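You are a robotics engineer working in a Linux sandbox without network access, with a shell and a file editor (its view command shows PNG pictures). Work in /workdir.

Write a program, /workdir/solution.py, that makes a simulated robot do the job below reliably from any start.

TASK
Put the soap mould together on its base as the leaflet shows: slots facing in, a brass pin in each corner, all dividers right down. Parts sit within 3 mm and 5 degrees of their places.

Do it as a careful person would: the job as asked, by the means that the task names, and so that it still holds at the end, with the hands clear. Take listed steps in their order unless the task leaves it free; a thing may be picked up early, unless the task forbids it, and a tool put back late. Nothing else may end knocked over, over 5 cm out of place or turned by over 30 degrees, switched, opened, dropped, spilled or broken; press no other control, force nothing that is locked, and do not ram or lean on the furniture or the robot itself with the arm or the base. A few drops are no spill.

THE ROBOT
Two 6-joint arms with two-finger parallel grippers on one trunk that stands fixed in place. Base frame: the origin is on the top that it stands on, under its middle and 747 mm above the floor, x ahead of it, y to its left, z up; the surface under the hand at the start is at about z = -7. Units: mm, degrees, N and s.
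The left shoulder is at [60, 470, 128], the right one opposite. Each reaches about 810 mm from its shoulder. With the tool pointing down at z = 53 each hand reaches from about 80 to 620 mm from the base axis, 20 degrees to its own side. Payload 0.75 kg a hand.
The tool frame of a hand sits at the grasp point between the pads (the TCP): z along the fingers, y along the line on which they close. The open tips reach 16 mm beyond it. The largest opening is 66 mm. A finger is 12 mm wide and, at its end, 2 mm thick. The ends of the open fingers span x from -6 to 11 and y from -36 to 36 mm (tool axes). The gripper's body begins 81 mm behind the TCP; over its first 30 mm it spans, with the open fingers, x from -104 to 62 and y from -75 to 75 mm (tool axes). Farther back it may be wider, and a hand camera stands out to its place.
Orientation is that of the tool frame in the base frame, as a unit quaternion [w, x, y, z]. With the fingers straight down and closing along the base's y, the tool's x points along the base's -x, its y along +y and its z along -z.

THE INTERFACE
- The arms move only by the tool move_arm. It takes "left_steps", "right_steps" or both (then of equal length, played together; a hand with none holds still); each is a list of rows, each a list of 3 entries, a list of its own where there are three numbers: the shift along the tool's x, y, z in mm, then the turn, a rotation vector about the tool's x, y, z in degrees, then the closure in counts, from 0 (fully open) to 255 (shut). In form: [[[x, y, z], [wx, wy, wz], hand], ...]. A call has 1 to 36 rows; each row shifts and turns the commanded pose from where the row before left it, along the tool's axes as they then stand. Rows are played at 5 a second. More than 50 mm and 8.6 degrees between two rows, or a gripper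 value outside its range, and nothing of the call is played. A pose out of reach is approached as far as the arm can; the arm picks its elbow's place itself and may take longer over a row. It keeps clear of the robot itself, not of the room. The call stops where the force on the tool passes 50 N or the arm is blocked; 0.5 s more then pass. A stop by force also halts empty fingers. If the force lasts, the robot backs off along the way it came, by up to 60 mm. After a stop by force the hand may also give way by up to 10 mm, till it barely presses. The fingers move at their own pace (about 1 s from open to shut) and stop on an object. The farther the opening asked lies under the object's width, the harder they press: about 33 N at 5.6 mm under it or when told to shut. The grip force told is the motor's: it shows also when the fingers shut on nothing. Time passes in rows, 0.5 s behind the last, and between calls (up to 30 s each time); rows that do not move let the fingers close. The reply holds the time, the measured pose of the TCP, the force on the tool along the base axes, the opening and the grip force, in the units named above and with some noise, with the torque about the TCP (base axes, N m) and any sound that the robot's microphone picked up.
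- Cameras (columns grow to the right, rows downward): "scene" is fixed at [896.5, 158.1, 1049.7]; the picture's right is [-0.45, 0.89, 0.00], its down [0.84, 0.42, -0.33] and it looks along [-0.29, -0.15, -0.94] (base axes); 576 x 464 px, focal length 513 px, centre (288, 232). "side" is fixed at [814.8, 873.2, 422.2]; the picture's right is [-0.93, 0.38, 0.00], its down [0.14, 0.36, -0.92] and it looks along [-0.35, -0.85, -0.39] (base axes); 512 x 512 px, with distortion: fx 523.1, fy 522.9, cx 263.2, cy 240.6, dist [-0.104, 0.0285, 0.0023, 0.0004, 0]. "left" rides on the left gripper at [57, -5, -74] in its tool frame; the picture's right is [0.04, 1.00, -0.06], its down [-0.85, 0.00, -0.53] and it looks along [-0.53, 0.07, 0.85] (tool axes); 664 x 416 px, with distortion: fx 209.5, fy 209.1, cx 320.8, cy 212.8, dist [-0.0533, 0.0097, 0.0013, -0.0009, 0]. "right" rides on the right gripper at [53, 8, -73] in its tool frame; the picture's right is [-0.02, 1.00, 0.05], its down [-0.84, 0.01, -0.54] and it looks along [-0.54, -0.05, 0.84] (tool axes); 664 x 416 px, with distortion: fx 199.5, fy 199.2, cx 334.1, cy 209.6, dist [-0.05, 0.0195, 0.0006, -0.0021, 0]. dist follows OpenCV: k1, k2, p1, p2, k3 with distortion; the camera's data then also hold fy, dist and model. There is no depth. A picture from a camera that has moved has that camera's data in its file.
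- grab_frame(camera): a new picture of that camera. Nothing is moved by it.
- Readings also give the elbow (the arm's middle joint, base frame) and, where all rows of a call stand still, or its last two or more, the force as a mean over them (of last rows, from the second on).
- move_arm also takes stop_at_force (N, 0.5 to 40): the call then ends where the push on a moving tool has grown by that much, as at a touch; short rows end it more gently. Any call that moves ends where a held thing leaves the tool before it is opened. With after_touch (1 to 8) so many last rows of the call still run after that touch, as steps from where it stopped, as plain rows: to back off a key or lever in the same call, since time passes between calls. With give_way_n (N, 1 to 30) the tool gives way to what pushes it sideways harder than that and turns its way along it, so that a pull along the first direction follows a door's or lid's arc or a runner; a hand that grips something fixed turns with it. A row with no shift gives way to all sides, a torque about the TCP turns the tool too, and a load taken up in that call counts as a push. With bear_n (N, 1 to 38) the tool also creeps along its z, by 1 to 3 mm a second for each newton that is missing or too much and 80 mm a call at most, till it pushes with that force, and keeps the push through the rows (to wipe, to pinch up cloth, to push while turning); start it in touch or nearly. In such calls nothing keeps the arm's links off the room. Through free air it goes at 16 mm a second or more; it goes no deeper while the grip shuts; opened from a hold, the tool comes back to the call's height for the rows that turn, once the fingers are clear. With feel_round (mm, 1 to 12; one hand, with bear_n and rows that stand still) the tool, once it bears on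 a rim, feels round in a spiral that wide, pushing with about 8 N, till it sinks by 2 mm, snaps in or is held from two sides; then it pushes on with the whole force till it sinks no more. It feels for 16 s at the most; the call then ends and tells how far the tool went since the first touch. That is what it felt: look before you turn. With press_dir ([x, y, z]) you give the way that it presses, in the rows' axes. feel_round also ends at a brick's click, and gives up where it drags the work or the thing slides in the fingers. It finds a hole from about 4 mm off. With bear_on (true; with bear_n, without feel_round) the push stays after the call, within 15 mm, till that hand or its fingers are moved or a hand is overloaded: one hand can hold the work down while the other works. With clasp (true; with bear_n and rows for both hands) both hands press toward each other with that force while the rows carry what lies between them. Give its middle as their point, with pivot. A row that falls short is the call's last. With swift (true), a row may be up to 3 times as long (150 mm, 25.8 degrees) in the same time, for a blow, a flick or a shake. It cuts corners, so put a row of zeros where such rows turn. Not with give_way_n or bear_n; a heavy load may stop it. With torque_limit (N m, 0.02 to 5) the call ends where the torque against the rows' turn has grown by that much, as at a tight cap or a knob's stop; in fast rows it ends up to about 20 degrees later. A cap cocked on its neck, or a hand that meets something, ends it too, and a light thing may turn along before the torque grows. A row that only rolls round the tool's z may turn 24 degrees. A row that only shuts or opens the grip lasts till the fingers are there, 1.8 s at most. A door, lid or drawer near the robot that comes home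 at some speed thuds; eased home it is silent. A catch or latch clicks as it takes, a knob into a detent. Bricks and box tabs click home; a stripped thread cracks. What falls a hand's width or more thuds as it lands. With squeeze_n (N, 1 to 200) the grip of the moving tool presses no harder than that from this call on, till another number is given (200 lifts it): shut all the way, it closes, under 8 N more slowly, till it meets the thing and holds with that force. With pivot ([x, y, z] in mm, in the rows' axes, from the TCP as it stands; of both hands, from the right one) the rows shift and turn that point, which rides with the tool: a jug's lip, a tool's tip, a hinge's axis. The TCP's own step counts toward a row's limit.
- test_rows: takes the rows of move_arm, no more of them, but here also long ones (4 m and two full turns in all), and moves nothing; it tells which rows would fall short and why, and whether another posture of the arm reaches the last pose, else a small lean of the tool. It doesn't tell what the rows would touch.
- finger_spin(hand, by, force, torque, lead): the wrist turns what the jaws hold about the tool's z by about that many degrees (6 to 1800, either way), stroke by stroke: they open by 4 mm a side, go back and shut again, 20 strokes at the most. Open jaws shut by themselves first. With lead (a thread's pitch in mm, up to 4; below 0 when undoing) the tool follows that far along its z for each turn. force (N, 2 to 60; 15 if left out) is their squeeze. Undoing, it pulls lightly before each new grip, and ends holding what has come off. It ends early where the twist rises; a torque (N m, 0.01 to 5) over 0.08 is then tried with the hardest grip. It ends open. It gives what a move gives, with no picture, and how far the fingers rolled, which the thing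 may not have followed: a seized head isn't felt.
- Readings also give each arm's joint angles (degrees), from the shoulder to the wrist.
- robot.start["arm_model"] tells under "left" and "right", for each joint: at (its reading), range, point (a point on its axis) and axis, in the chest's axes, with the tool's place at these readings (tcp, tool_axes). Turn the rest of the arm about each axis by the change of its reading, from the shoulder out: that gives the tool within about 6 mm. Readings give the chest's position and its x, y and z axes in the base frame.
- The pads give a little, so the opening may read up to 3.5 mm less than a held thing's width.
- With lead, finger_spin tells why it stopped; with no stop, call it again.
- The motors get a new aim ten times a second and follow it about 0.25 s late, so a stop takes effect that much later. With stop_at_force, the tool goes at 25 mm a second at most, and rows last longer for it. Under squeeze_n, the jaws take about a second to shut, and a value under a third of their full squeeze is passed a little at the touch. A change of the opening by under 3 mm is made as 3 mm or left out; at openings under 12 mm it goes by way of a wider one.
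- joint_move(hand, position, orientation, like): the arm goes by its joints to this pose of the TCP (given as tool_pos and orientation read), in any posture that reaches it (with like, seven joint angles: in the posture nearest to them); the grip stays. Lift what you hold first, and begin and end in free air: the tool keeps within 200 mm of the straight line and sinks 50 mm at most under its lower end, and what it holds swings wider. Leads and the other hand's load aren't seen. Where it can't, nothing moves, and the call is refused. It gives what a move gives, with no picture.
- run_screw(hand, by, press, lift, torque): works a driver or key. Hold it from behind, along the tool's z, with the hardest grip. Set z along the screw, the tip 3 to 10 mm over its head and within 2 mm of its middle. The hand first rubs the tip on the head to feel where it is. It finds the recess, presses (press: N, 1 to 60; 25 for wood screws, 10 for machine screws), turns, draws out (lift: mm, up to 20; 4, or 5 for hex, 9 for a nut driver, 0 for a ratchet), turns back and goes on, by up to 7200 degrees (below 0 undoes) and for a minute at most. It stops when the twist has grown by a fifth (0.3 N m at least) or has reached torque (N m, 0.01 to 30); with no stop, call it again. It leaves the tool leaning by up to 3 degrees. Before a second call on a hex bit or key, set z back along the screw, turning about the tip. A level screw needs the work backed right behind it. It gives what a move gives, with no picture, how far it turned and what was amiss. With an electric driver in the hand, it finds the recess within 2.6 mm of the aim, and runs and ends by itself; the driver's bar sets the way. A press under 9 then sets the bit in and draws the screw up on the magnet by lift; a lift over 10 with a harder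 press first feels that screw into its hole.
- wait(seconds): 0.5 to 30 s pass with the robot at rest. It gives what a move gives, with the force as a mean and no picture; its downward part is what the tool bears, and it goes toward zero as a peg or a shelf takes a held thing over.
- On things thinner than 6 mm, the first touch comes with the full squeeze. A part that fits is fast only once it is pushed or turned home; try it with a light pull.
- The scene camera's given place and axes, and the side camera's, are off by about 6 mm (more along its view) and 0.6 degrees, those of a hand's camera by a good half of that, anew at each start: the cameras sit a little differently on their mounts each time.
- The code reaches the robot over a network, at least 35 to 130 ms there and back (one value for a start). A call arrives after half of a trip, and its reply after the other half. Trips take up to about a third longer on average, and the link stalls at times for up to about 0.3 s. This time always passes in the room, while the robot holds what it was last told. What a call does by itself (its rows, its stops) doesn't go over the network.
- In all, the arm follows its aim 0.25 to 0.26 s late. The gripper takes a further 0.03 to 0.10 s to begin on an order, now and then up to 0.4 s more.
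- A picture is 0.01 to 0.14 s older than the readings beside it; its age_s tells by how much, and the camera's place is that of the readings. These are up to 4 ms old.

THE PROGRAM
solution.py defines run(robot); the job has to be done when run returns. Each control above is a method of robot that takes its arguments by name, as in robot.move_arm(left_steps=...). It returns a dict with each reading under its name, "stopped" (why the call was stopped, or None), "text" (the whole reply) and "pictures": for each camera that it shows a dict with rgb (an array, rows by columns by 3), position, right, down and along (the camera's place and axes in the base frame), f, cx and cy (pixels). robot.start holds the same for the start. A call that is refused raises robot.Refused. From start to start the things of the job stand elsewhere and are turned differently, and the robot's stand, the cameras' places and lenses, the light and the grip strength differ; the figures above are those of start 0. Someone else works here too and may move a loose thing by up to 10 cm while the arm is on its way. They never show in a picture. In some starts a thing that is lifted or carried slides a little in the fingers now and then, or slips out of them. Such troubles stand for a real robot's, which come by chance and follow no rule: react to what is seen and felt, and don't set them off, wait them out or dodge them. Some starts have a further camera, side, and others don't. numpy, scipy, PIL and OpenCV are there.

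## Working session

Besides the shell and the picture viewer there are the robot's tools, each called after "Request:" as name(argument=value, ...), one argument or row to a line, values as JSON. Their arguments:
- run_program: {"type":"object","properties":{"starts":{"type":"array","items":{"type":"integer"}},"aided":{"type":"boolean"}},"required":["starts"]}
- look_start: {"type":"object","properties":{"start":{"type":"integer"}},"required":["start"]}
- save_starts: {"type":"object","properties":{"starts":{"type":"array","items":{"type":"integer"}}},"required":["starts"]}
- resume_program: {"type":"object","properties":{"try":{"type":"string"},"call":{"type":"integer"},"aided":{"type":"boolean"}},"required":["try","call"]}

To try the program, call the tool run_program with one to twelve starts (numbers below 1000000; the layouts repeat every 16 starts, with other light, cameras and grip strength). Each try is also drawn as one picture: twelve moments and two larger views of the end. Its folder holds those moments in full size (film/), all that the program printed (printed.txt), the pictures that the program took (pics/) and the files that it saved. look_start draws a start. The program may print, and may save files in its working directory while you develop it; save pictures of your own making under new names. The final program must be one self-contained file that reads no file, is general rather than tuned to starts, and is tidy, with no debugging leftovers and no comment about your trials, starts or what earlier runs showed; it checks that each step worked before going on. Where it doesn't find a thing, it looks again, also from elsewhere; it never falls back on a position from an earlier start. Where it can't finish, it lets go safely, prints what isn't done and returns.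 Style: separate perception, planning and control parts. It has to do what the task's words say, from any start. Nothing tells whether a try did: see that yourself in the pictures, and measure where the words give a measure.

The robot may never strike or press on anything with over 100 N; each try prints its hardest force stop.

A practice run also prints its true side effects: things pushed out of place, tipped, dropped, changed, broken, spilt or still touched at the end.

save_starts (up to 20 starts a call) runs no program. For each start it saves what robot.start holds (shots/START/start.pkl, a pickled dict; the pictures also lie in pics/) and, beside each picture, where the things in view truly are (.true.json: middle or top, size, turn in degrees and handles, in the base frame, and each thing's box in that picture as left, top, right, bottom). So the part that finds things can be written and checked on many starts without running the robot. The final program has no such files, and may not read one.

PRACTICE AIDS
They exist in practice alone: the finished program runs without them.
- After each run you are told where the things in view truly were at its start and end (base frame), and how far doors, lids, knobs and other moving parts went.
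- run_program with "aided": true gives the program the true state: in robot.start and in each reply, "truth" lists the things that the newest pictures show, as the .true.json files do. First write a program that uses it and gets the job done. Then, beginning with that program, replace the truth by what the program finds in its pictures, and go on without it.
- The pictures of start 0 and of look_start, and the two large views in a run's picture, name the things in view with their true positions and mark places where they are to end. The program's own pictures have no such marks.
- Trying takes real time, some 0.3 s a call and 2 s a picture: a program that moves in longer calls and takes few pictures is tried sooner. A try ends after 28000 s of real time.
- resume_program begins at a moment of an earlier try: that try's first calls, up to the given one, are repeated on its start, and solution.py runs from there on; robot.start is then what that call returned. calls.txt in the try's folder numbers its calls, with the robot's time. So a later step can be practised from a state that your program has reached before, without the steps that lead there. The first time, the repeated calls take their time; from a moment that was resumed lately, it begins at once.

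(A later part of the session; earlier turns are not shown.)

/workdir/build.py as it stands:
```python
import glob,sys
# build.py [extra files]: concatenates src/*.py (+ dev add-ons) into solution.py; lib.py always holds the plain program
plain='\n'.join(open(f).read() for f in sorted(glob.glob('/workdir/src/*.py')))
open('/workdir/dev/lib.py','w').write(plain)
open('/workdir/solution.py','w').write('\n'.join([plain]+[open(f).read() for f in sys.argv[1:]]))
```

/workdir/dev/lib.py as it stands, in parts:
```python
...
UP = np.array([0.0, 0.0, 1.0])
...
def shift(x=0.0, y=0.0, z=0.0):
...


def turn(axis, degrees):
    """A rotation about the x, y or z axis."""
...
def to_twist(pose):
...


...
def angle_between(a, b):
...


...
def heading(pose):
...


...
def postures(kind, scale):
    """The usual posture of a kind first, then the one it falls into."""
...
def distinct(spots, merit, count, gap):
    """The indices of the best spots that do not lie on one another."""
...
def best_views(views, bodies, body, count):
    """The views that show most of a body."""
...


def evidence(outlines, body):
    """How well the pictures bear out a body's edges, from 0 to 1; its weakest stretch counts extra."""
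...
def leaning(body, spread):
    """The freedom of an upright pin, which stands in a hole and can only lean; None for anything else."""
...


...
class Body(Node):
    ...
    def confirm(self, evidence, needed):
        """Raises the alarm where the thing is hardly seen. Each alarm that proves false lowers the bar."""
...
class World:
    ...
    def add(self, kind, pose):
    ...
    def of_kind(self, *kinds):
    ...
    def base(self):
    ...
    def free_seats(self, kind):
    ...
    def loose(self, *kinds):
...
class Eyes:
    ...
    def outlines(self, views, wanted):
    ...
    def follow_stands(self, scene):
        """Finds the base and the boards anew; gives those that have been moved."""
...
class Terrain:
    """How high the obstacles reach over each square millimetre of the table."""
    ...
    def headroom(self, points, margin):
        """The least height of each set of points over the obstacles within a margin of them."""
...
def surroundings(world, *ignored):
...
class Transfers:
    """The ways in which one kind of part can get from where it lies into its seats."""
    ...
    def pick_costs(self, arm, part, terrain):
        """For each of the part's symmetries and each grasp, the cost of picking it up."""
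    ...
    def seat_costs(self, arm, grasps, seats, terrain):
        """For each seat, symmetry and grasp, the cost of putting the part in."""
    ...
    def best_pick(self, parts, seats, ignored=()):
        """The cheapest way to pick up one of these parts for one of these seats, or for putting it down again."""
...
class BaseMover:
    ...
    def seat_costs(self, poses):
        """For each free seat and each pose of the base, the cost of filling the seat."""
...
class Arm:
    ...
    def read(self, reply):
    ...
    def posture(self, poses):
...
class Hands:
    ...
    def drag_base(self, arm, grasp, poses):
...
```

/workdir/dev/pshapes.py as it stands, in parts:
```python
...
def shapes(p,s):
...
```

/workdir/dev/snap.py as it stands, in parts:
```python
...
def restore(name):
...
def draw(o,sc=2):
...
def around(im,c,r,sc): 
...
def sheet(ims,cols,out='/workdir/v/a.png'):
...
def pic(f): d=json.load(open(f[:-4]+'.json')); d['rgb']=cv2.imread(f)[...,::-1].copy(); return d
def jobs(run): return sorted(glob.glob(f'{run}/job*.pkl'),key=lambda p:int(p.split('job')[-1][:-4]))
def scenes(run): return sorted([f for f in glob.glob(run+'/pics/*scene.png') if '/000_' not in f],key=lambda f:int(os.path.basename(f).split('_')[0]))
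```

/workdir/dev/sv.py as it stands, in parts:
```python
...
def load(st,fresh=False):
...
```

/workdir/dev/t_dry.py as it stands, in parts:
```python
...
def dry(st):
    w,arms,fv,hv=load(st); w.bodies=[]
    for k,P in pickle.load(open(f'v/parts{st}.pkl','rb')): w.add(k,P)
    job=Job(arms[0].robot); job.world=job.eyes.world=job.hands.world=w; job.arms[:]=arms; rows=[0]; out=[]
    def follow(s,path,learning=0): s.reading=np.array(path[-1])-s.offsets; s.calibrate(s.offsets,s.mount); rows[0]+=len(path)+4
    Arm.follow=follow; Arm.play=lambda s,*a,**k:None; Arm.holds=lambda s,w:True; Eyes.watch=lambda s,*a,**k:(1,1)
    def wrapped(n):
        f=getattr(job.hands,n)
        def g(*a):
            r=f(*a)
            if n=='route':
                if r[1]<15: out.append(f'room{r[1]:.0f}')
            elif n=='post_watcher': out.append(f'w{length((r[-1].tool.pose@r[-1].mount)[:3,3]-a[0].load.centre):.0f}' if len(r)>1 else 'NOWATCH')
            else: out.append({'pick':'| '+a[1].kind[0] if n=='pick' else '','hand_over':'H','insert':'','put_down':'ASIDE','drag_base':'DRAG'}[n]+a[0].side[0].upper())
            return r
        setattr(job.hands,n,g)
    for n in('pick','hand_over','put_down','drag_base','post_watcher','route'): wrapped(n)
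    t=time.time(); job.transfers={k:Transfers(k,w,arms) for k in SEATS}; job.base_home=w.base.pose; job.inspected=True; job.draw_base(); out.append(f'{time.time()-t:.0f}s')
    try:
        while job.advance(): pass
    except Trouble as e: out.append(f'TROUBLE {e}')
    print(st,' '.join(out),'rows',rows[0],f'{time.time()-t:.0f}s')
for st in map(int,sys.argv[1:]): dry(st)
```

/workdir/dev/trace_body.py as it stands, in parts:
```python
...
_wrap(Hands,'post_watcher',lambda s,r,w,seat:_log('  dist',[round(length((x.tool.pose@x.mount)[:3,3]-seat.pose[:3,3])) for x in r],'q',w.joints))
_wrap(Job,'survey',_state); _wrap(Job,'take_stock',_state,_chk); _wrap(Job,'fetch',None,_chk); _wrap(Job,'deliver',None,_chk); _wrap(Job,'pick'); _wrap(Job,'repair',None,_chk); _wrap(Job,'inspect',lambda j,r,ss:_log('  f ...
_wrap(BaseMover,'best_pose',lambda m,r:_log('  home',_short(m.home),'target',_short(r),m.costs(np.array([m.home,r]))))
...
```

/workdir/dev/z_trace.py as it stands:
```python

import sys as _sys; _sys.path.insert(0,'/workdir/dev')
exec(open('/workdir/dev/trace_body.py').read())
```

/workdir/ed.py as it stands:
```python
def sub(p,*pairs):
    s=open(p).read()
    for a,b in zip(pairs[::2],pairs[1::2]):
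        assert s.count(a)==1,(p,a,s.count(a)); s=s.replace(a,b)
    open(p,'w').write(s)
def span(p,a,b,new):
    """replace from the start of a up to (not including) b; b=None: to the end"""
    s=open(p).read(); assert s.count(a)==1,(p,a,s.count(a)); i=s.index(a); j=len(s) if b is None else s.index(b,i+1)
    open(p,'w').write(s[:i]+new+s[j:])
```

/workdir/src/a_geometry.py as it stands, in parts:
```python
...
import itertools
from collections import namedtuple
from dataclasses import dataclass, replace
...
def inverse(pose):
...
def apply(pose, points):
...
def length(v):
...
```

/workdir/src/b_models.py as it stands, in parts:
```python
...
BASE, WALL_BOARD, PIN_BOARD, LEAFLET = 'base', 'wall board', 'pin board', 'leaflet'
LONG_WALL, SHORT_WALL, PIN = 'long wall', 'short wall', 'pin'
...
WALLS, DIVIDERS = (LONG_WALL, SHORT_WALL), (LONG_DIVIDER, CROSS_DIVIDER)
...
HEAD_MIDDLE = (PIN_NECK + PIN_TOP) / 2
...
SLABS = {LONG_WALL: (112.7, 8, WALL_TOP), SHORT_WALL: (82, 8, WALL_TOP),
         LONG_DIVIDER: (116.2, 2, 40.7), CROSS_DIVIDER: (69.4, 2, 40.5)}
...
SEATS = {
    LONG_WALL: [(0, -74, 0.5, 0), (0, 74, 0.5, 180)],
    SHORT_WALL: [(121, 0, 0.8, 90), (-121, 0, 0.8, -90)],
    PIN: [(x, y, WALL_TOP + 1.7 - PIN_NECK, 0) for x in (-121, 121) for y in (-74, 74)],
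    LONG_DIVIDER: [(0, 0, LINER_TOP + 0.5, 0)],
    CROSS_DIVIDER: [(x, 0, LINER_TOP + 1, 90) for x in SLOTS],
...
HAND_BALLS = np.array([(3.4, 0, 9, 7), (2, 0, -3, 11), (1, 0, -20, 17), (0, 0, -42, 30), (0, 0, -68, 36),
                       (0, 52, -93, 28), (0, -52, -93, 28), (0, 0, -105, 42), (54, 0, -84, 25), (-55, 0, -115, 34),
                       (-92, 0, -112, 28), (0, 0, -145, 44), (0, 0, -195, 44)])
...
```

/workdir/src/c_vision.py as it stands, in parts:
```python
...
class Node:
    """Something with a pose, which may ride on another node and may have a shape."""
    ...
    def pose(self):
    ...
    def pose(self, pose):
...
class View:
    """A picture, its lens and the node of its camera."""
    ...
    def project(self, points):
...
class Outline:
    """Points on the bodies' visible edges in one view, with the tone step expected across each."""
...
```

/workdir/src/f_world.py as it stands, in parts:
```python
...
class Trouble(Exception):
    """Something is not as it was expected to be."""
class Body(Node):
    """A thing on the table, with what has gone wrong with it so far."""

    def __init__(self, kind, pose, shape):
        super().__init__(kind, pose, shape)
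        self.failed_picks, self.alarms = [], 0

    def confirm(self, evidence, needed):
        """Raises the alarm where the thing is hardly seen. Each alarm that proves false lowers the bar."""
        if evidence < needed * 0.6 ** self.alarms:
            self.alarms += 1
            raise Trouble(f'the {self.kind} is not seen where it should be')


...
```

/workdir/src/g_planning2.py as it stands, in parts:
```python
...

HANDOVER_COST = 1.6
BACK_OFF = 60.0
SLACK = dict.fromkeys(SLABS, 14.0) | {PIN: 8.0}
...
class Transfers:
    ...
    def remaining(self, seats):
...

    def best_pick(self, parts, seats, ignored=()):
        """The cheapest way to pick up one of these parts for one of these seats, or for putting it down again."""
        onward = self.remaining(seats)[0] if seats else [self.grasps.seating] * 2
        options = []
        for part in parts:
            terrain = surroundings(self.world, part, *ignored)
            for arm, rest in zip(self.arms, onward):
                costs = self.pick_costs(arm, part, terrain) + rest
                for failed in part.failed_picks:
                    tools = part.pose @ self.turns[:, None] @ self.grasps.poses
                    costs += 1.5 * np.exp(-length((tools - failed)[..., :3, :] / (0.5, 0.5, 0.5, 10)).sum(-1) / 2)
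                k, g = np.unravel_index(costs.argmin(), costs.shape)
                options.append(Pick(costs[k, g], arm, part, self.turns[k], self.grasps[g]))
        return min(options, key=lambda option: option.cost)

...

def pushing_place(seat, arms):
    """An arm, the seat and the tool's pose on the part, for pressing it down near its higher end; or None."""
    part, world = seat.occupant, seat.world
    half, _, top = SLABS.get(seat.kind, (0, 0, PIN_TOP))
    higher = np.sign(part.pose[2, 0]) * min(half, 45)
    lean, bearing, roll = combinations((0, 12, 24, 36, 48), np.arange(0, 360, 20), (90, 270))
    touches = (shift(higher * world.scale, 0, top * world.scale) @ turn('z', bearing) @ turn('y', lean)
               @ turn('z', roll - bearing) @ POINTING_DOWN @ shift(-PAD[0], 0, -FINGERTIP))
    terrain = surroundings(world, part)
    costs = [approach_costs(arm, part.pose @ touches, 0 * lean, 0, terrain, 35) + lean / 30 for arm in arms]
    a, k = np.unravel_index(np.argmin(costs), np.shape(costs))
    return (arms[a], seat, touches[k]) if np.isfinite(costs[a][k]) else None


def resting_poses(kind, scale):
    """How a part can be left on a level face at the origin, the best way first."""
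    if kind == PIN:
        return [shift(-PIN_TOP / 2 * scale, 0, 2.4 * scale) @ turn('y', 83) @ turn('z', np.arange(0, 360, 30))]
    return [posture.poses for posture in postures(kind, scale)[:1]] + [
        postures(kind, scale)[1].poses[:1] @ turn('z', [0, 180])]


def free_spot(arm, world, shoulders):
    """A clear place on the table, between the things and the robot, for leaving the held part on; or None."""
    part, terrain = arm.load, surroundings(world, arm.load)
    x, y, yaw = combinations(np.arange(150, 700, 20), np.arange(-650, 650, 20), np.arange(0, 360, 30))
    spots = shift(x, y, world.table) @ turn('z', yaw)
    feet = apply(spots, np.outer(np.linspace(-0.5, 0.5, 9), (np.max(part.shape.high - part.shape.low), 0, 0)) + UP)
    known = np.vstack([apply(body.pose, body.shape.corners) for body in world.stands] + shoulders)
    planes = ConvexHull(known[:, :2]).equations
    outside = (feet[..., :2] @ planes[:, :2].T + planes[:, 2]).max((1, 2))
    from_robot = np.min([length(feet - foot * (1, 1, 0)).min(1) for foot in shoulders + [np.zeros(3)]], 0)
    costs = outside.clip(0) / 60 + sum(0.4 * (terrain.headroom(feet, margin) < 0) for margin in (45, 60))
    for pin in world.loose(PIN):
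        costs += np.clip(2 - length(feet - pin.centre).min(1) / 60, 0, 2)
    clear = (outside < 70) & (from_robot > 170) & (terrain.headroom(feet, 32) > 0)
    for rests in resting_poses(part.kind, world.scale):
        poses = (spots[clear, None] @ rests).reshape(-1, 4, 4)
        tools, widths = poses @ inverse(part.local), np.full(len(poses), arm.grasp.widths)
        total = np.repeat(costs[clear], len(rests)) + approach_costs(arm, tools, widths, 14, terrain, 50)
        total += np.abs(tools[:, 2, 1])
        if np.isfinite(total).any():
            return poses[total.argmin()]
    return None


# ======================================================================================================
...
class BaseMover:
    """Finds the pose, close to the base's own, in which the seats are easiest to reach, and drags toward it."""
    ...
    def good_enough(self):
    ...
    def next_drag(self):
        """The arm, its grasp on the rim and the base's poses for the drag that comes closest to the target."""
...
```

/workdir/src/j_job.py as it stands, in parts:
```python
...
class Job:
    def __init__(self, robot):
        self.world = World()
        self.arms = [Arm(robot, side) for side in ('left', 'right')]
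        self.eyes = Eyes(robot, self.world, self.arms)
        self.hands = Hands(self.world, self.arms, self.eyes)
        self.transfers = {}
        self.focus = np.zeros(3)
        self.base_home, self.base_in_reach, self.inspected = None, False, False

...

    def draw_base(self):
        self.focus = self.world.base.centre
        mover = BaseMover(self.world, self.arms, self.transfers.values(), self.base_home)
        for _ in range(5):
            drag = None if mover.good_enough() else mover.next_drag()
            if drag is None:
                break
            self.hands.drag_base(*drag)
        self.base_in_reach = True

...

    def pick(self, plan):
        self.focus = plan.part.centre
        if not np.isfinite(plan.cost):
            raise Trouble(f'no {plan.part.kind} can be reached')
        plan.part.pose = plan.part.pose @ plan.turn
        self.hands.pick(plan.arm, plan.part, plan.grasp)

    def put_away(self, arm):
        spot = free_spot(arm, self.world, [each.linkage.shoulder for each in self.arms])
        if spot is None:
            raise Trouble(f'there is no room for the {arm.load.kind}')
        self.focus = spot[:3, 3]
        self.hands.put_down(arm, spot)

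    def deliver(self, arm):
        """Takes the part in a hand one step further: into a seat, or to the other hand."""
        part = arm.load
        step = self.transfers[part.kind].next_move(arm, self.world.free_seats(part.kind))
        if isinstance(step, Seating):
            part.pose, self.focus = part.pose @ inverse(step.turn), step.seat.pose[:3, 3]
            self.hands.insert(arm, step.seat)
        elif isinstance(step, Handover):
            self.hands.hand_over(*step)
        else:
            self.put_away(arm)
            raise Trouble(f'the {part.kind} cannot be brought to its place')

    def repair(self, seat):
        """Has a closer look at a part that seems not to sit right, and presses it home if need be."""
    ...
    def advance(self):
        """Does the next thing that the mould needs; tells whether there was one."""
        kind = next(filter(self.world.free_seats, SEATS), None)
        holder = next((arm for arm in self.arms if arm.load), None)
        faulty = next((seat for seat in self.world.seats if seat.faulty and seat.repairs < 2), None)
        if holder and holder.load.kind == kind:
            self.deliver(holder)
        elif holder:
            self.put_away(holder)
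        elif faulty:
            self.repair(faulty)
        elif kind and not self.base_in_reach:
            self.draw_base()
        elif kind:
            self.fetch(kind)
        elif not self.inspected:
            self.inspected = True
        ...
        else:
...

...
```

```bash
cd /workdir && export OMP_NUM_THREADS=1 OPENBLAS_NUM_THREADS=1 && sed -i 's/^from collections import namedtuple/from collections import Counter, namedtuple\nfrom contextlib import suppress/' src/a_geometry.py && sed -n 1,18p src/a_geometry.py && python build.py dev/z_trace.py
cat > dev/t_pinreach.py <<'E'
from sv import *
from snap import draw,around,sheet
ims=[]
for st in map(int,sys.argv[1:]):
    w,arms,fv,hv=load(st); w.bodies=[]
    for k,P in pickle.load(open(f'v/parts{st}.pkl','rb')): w.add(k,P)
    T=Transfers(PIN,w,arms)
    for p in w.of_kind(PIN):
        c=[min(T.pick_costs(a,p,surroundings(w,p,*ig)).min() for a in arms) for ig in ([],w.loose(*SLABS),w.loose(*SLABS,PIN))]
        tot=T.best_pick([p],w.free_seats(PIN),w.loose(*SLABS,PIN)).cost
        B=inverse(w.of_kind(PIN_BOARD)[0].pose)@p.pose
        print(st,'tip',B[:3,3]/w.scale,'head',apply(B,(0,0,HEAD_MIDDLE*w.scale))/w.scale,np.round(c,1),round(tot,1),'dist',round(min(length((a.linkage.shoulder-p.centre)[:2]) for a in arms)))
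        if c[0]>4 or tot>9:
            v=best_views(hv,[b for b in w.bodies if b is not p],p,1)[0]; ims.append(around(draw(Outline(v,w.bodies,[p]),3),v.project(p.centre),80,3))
sheet(ims,4,'/workdir/v/b.png')
E
python dev/t_pinreach.py 22 26
```

```text
"""Assembles the soap mould: long walls, short walls, corner pins, long divider, cross dividers.

The file has five parts: geometry and part models, perception, planning, control and the job itself.
Lengths are in mm and angles in degrees.
"""
import copy
import itertools
from collections import Counter, namedtuple
from contextlib import suppress
from dataclasses import dataclass, replace
from functools import cache, cached_property, partial

import cv2
import numpy as np
from scipy.optimize import least_squares
from scipy.spatial import ConvexHull
from scipy.spatial.transform import Rotation

22 tip [ 97.1 -24.0   0.5] head [ 94.2 -22.7  64.6] [0.1 0.1 0.1] 0.2 dist 625
22 tip [97.6 25.8 -0.2] head [96.5 26.3 63.9] [0.1 0.1 0.1] 0.1 dist 616
22 tip [158.1 -77.2  -9.5] head [ 119.9 -128.3   -2.5] [3.4 2.9 2.9] 3.9 dist 691
22 tip [104.1 127.6  -9.6] head [ 40.4 130.7  -2.3] [0.0 0.0 0.0] 0.8 dist 577
26 tip [ 94.5 -75.8  -0.6] head [ 96.0 -75.8  63.6] [0.4 0.4 0.4] 0.8 dist 702
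26 tip [ 96.5 -24.7   0.8] head [ 94.9 -25.6  64.9] [0.2 0.2 0.2] 0.6 dist 673
26 tip [96.5 24.9  0.9] head [92.8 25.4 65.0] [0.2 0.2 0.2] 0.6 dist 645Traceback (most recent call last):
  File "/workdir/dev/t_pinreach.py", line 15, in <module>
    sheet(ims,4,'/workdir/v/b.png')
    ~~~~~^^^^^^^^^^^^^^^^^^^^^^^^^^
  File "/workdir/dev/snap.py", line 35, in sheet
    cv2.imwrite(out,np.vstack([np.hstack(ims[i:i+cols]) for i in range(0,len(ims),cols)]))
                    ~~~~~~~~~^^^^^^^^^^^^^^^^^^^^^^^^^^^^^^^^^^^^^^^^^^^^^^^^^^^^^^^^^^^^
    return _nx.concatenate(arrs, 0, dtype=dtype, casting=casting)
           ~~~~~~~~~~~~~~~^^^^^^^^^^^^^^^^^^^^^^^^^^^^^^^^^^^^^^^
ValueError: need at least one array to concatenate
```

View /workdir/v/b.png

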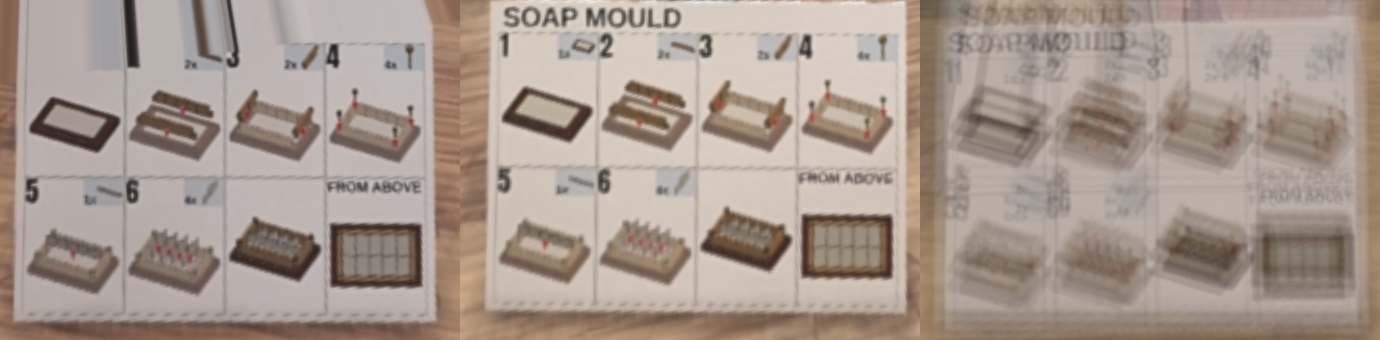

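```bash
cd /workdir && export OMP_NUM_THREADS=1 OPENBLAS_NUM_THREADS=1 && python - <<'E'
from ed import *
sub('dev/t_dry.py',"    except Trouble as e: out.append(f'TROUBLE {e}')\n","""    except Trouble as e:
        out.append(f'TROUBLE {e}'); k=next(filter(w.free_seats,SEATS)); T=job.transfers[k]
        print('base',w.base.pose[:2,3],heading(w.base.pose),'leaflet',w.of_kind(LEAFLET)[0].pose[:2,3])
        for p in w.loose(k): print(' part',p.centre,[[round(T.pick_costs(a,p,surroundings(w,p,*ig)).min(),1) for a in arms] for ig in([],w.loose(*SLABS),w.mould)])
        for s in w.free_seats(k): print(' seat',s.pose[:3,3],[[round(T.seat_costs(a,T.grasps,[s],surroundings(w,*w.loose(k),*ig)).min(),1) for a in arms] for ig in([],w.of_kind(LEAFLET),w.of_kind(PIN),w.bodies)],[round(length((a.linkage.shoulder-s.pose[:3,3])[:2])) for a in arms])
""")
E
(python dev/t_dry.py 22 > v/d1.txt 2>&1 & python dev/t_dry.py 26 > v/d2.txt 2>&1; wait; cat v/d1.txt v/d2.txt | sed 's/np.float64//g' | cut -c1-300 | tail -30)
```

```text
base [466.02 -47.3 ] 54.4471732217043 leaflet [241.82 -77.36]
 part [646.75 104.87  -2.54] [[(inf), (inf)], [(inf), (inf)], [(1.9), (inf)]]
 seat [ 455.75 -190.4    14.36] [[(2.0), (0.0)], [(2.0), (0.0)], [(2.0), (0.0)], [(1.7), (0.0)]] [770, 484]
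22 DRAGR 20s | lR w178 | lR w175 | sR w227 | sR HR w178 | pL w164 | pL w164 | pL w171 TROUBLE no pin can be reached rows 1657 51s
base [ 501.76 -176.11] -110.6872060897565 leaflet [264.27 -97.29]
 part [612.57 136.7   42.4 ] [[(0.2), (inf)], [(0.2), (inf)], [(0.2), (inf)]]
 seat [ 395.6  -258.64   18.43] [[(inf), (0.0)], [(inf), (0.0)], [(inf), (0.0)], [(inf), (0.0)]] [802, 397]
 seat [ 526.87 -308.21   18.43] [[(inf), (0.0)], [(inf), (0.0)], [(inf), (0.0)], [(inf), (0.0)]] [907, 494]
26 19s | lR w226 | lR w228 | sR w229 | sR w226 | pL w173 | pR w179 TROUBLE no pin can be reached rows 1289 49s
```

```bash
cd /workdir && export OMP_NUM_THREADS=1 OPENBLAS_NUM_THREADS=1 && python - <<'E'
from ed import *
P='src/g_planning2.py'
sub(P,'''    def best_pick(self, parts, seats, ignored=()):
        """The cheapest way to pick up one of these parts for one of these seats, or for putting it down again."""
        onward = self.remaining(seats)[0] if seats else [self.grasps.seating] * 2
        options = []
        for part in parts:
            terrain = surroundings(self.world, part, *ignored)
''','''    def laying_costs(self):
        """For each grasp, the cost of leaving the part on the table."""
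        if self.kind != PIN:
            return np.minimum(self.grasps.seating, 3)
        slant = np.abs(angle_between(self.grasps.poses[:, :3, 2], UP) - 90)
        return np.where(slant < 45, (slant / 45) ** 2, np.inf)

    def best_pick(self, parts, seats, obstacles=None):
        """The cheapest way to pick up one of these parts for one of these seats, or for putting it down again."""
        onward = self.remaining(seats)[0] if seats else [self.laying_costs()] * 2
        options = []
        for part in parts:
            terrain = Terrain(self.world.table, [body for body in obstacles or self.world.bodies if body is not part])
''','''def pushing_place(''','''def next_pick(world, transfers, kind):
    """The pick that does most for a kind of part: of one for its seat or a better place, or of what is in its way."""
    parts, seats = world.loose(kind), world.free_seats(kind)
    plan = transfers[kind].best_pick(parts, seats)
    if plan.cost < DETOUR_COST:
        return plan
    options = [(plan.cost, plan)]
    for part in [part for part in parts if part.moves < 2]:
        plan = transfers[kind].best_pick([part], [])
        options.append((plan.cost + DETOUR_COST + HANDOVER_COST + 3 * (kind != PIN), plan))
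    slabs = [slab for slab in world.loose(*SLABS) if slab.kind != kind and slab.moves < 2]
    unhindered = transfers[kind].best_pick(parts, seats, [body for body in world.bodies if body not in slabs])
    for slab in slabs:
        distance = slab.shape.distance(apply(inverse(slab.pose), [unhindered.part.centre]))[0]
        if distance < 130:
            plan = transfers[slab.kind].best_pick([slab], [])
            options.append((unhindered.cost + DETOUR_COST + plan.cost / 10 + distance / 30, plan))
    return min(options, key=lambda option: option[0])[1]


def walled_in(world, base_pose):
    """The obstacles that will be there once the walls stand on the base in this pose."""
    return world.of_kind(WALL_BOARD, PIN_BOARD, LEAFLET) + [Node(BASE, base_pose, world.base.shape)] + [
        Node(seat.kind, base_pose @ seat.local, world.shapes[seat.kind]) for seat in world.seats if seat.kind in WALLS]


def early_pick(world, transfer, base_pose):
    """The pick of a pin that the walls would put out of reach, if there is one."""
    for pin in [pin for pin in world.loose(PIN) if not pin.moves and not leaning(pin, 1)]:
        now, later = (transfer.best_pick([pin], [], bodies) for bodies in (world.bodies, walled_in(world, base_pose)))
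        if now.cost + DETOUR_COST < later.cost:
            return now
    return None


def pushing_place(''','HANDOVER_COST = 1.6\n','HANDOVER_COST, DETOUR_COST = 1.6, 2.5\n',
'''def free_spot(arm, world, shoulders):''','''def free_spot(arm, world, transfer):''',
'''    part, terrain = arm.load, surroundings(world, arm.load)
    x, y, yaw''','''    part, shoulders = arm.load, [each.linkage.shoulder for each in transfer.arms]
    obstacles = [body for body in world.of_kind(*SEATS) if body is not part] + walled_in(world, world.base.pose)
    terrain = Terrain(world.table, obstacles)
    x, y, yaw''','''        if np.isfinite(total).any():
            return poses[total.argmin()]
''','''        if np.isfinite(total).any():
            good = distinct(np.repeat(spots[clear], len(rests), 0), total.min() + 1 - total, 8, 30)
            choices = [Body(part.kind, pose, part.shape) for pose in poses[good]]
            return transfer.best_pick(choices, world.free_seats(part.kind), obstacles).part.pose
''','''    return [posture.poses for posture in postures(kind, scale)[:1]] + [
        postures(kind, scale)[1].poses[:1] @ turn('z', [0, 180])]
''','''    upright, flat = postures(kind, scale)
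    return [upright.poses, flat.poses[0] @ turn('z', [0, 180])]
''')
sub('src/f_world.py','self.failed_picks, self.alarms = [], 0','self.failed_picks, self.alarms, self.moves = [], 0, 0',"with what has gone wrong with it so far","with what has happened to it so far")
J='src/j_job.py'
span(J,'    def draw_base(self)','    def pick(self','''    def make_ready(self):
        """Draws the base to where its seats are in reach, unless a pin has to be taken out of the way first."""
        world = self.world
        mover = BaseMover(world, self.arms, self.transfers.values(), self.base_home)
        plan = early_pick(world, self.transfers[PIN], world.base.pose if mover.good_enough() else mover.target)
        if plan:
            self.pick(plan)
            return
        self.focus = world.base.centre
        for _ in range(5):
            drag = None if mover.good_enough() else mover.next_drag()
            if drag is None:
                break
            self.hands.drag_base(*drag)
        self.ready = True

    def fetch(self, kind):
        if not self.world.loose(kind):
            raise Trouble(f'no {kind} is seen')
        self.pick(next_pick(self.world, self.transfers, kind))

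''')
s=open(J).read().replace('base_in_reach','ready').replace('self.draw_base()','self.make_ready()'); open(J,'w').write(s)
sub(J,'free_spot(arm, self.world, [each.linkage.shoulder for each in self.arms])','free_spot(arm, self.world, self.transfers[arm.load.kind])',
'''        self.focus = spot[:3, 3]
''','''        self.focus = spot[:3, 3]
        arm.load.moves += 1
''','''            self.put_away(arm)
            raise Trouble(f'the {part.kind} cannot be brought to its place')
''','''            self.put_away(arm)
            if part.moves > 2:
                raise Trouble(f'the {part.kind} cannot be brought to its place')
''')
sub('dev/trace_body.py',"'draw_base'","'make_ready'")
sub('dev/t_dry.py',"job.draw_base(); ","")
E
python build.py dev/z_trace.py; (python dev/t_dry.py 22 20 > v/d1.txt 2>&1 & python dev/t_dry.py 26 17 > v/d2.txt 2>&1; wait; cat v/d1.txt v/d2.txt | sed 's/np.float64//g' | cut -c1-300 | tail -30)
```

```text
22 8s | pL ASIDEL DRAGR | lR w178 | lR w175 | sR w227 | sR HR w178 | pL w171 | pL w170 | pL w171 | pL HL w220 | lR w182 | cL w173 | cL w173 | cL w173 | cL w173 rows 3329 82s
20 8s DRAGR | lR w227 | lR w182 | sR w227 | sR HR w177 | pL w139 | pL w170 | pL w130 | pL HL w219 | lR w177 | cL w172 | cL w172 | cL w127 | cL HL w166 rows 3481 64s
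base [ 501.76 -176.11] -110.6872060897565 leaflet [264.27 -97.29]
 seat [ 526.87 -308.21   18.43] [[(inf), (0.0)], [(inf), (0.0)], [(inf), (0.0)], [(inf), (0.0)]] [907, 494]
26 9s | lR w226 | lR w228 | sR w229 | sR w226 | pL w173 | pR w179 | pL ASIDEL room-495 | pL room-493 HL w223 TROUBLE no pin is seen rows 1831 59s
17 8s DRAGR | lR w222 | lR w178 | sR w233 | sR HR w229 | pL w276 | pL w173 | pL HL w276 | pL HL w222 | lR w179 | cL w175 | cL w175 | cL HL w175 | cL HL w175 rows 3525 70s
```

```bash
cd /workdir && export OMP_NUM_THREADS=1 OPENBLAS_NUM_THREADS=1 && python - <<'E'
from ed import *
P='src/g_planning2.py'
sub(P,'np.arange(150, 700, 20)','np.arange(220, 700, 20)','''        total += np.abs(tools[:, 2, 1])
''','''        total += np.abs(tools[:, 2, 1]) + 2 * (terrain.headroom(apply(tools, HAND_BALLS[7:, :3]), 60) < 0)
''')
sub('dev/t_dry.py',"'put_down':'ASIDE'","'put_down':f'ASIDE{a[1][:2,3]}' if n=='put_down' else ''")
E
python build.py dev/z_trace.py; python dev/t_dry.py 26 2>&1 | tail -1 | cut -c1-300 &
cd dev; python - <<'E'
from snap import *
import time
for st in (25,21):
    run=f'../runs/016_start{st}'; job=restore(jobs(run)[0]); w=job.world; job.eyes.arms=[]
    p=pic(scenes(run)[0]); v=View(p,job.eyes.overhead); true=[b.pose for b in w.stands]; rng=np.random.default_rng(1)
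    t=time.time(); print(job.eyes.follow_stands(v),[round(evidence(job.eyes.outlines([v],[b]),b),2) for b in w.stands],round(time.time()-t))
    for k in range(5):
        for b,P in zip(w.stands,true): a=rng.uniform(0,6.3); b.pose=shift(*rng.uniform(20,100)*np.array([np.cos(a),np.sin(a)]))@P@turn('z',rng.normal()*6)
        t=time.time(); job.eyes.follow_stands(v); print([to_twist(inverse(P)@b.pose)[[0,1,5]] for b,P in zip(w.stands,true)],round(time.time()-t))
E
wait
```

```text
26 9s | lR w226 | lR w228 | sR w229 | sR w226 | pL w173 | pR w179 | pL ASIDE[249.15 233.17]L | pL HL w223 TROUBLE no pin is seen rows 1812 60s
[] [np.float64(0.73), np.float64(0.85), np.float64(0.71)] 0
[array([-0.0,  0.2, -0.1]), array([-0.2, -0.1, -0.0]), array([0.4, 0.0, 0.0])] 5
[array([ 0.1,  0.2, -0.1]), array([-0.2, -0.2, -0.1]), array([ 0.4, -0.2,  0.0])] 6
[array([ 0.1,  0.2, -0.1]), array([-0.2, -0.1, -0.0]), array([ 0.4, -0.2, -0.1])] 6
[array([-0.0,  0.2, -0.1]), array([-0.2, -0.1, -0.1]), array([ 0.3, -0.1, -0.0])] 5
[array([ 0.0,  0.2, -0.1]), array([-0.2, -0.2, -0.1]), array([ 0.3, -0.2,  0.0])] 6
[] [np.float64(0.76), np.float64(0.79), np.float64(0.69)] 2
[array([ 0.1, -0.4,  0.0]), array([-0.0, -0.1,  0.1]), array([ 0.2, -0.4,  0.0])] 6
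[array([ 0.1, -0.4,  0.0]), array([-0.0, -0.1,  0.1]), array([ 0.2, -0.4,  0.0])] 7
[array([ 0.1, -0.3,  0.1]), array([-0.0, -0.2,  0.1]), array([ 0.3, -0.5,  0.0])] 6
[array([ 0.1, -0.4,  0.0]), array([-0.0, -0.1,  0.1]), array([ 0.3, -0.5,  0.0])] 6
[array([ 0.1, -0.4,  0.0]), array([-0.0, -0.1,  0.1]), array([ 0.2, -0.4,  0.0])] 6
```

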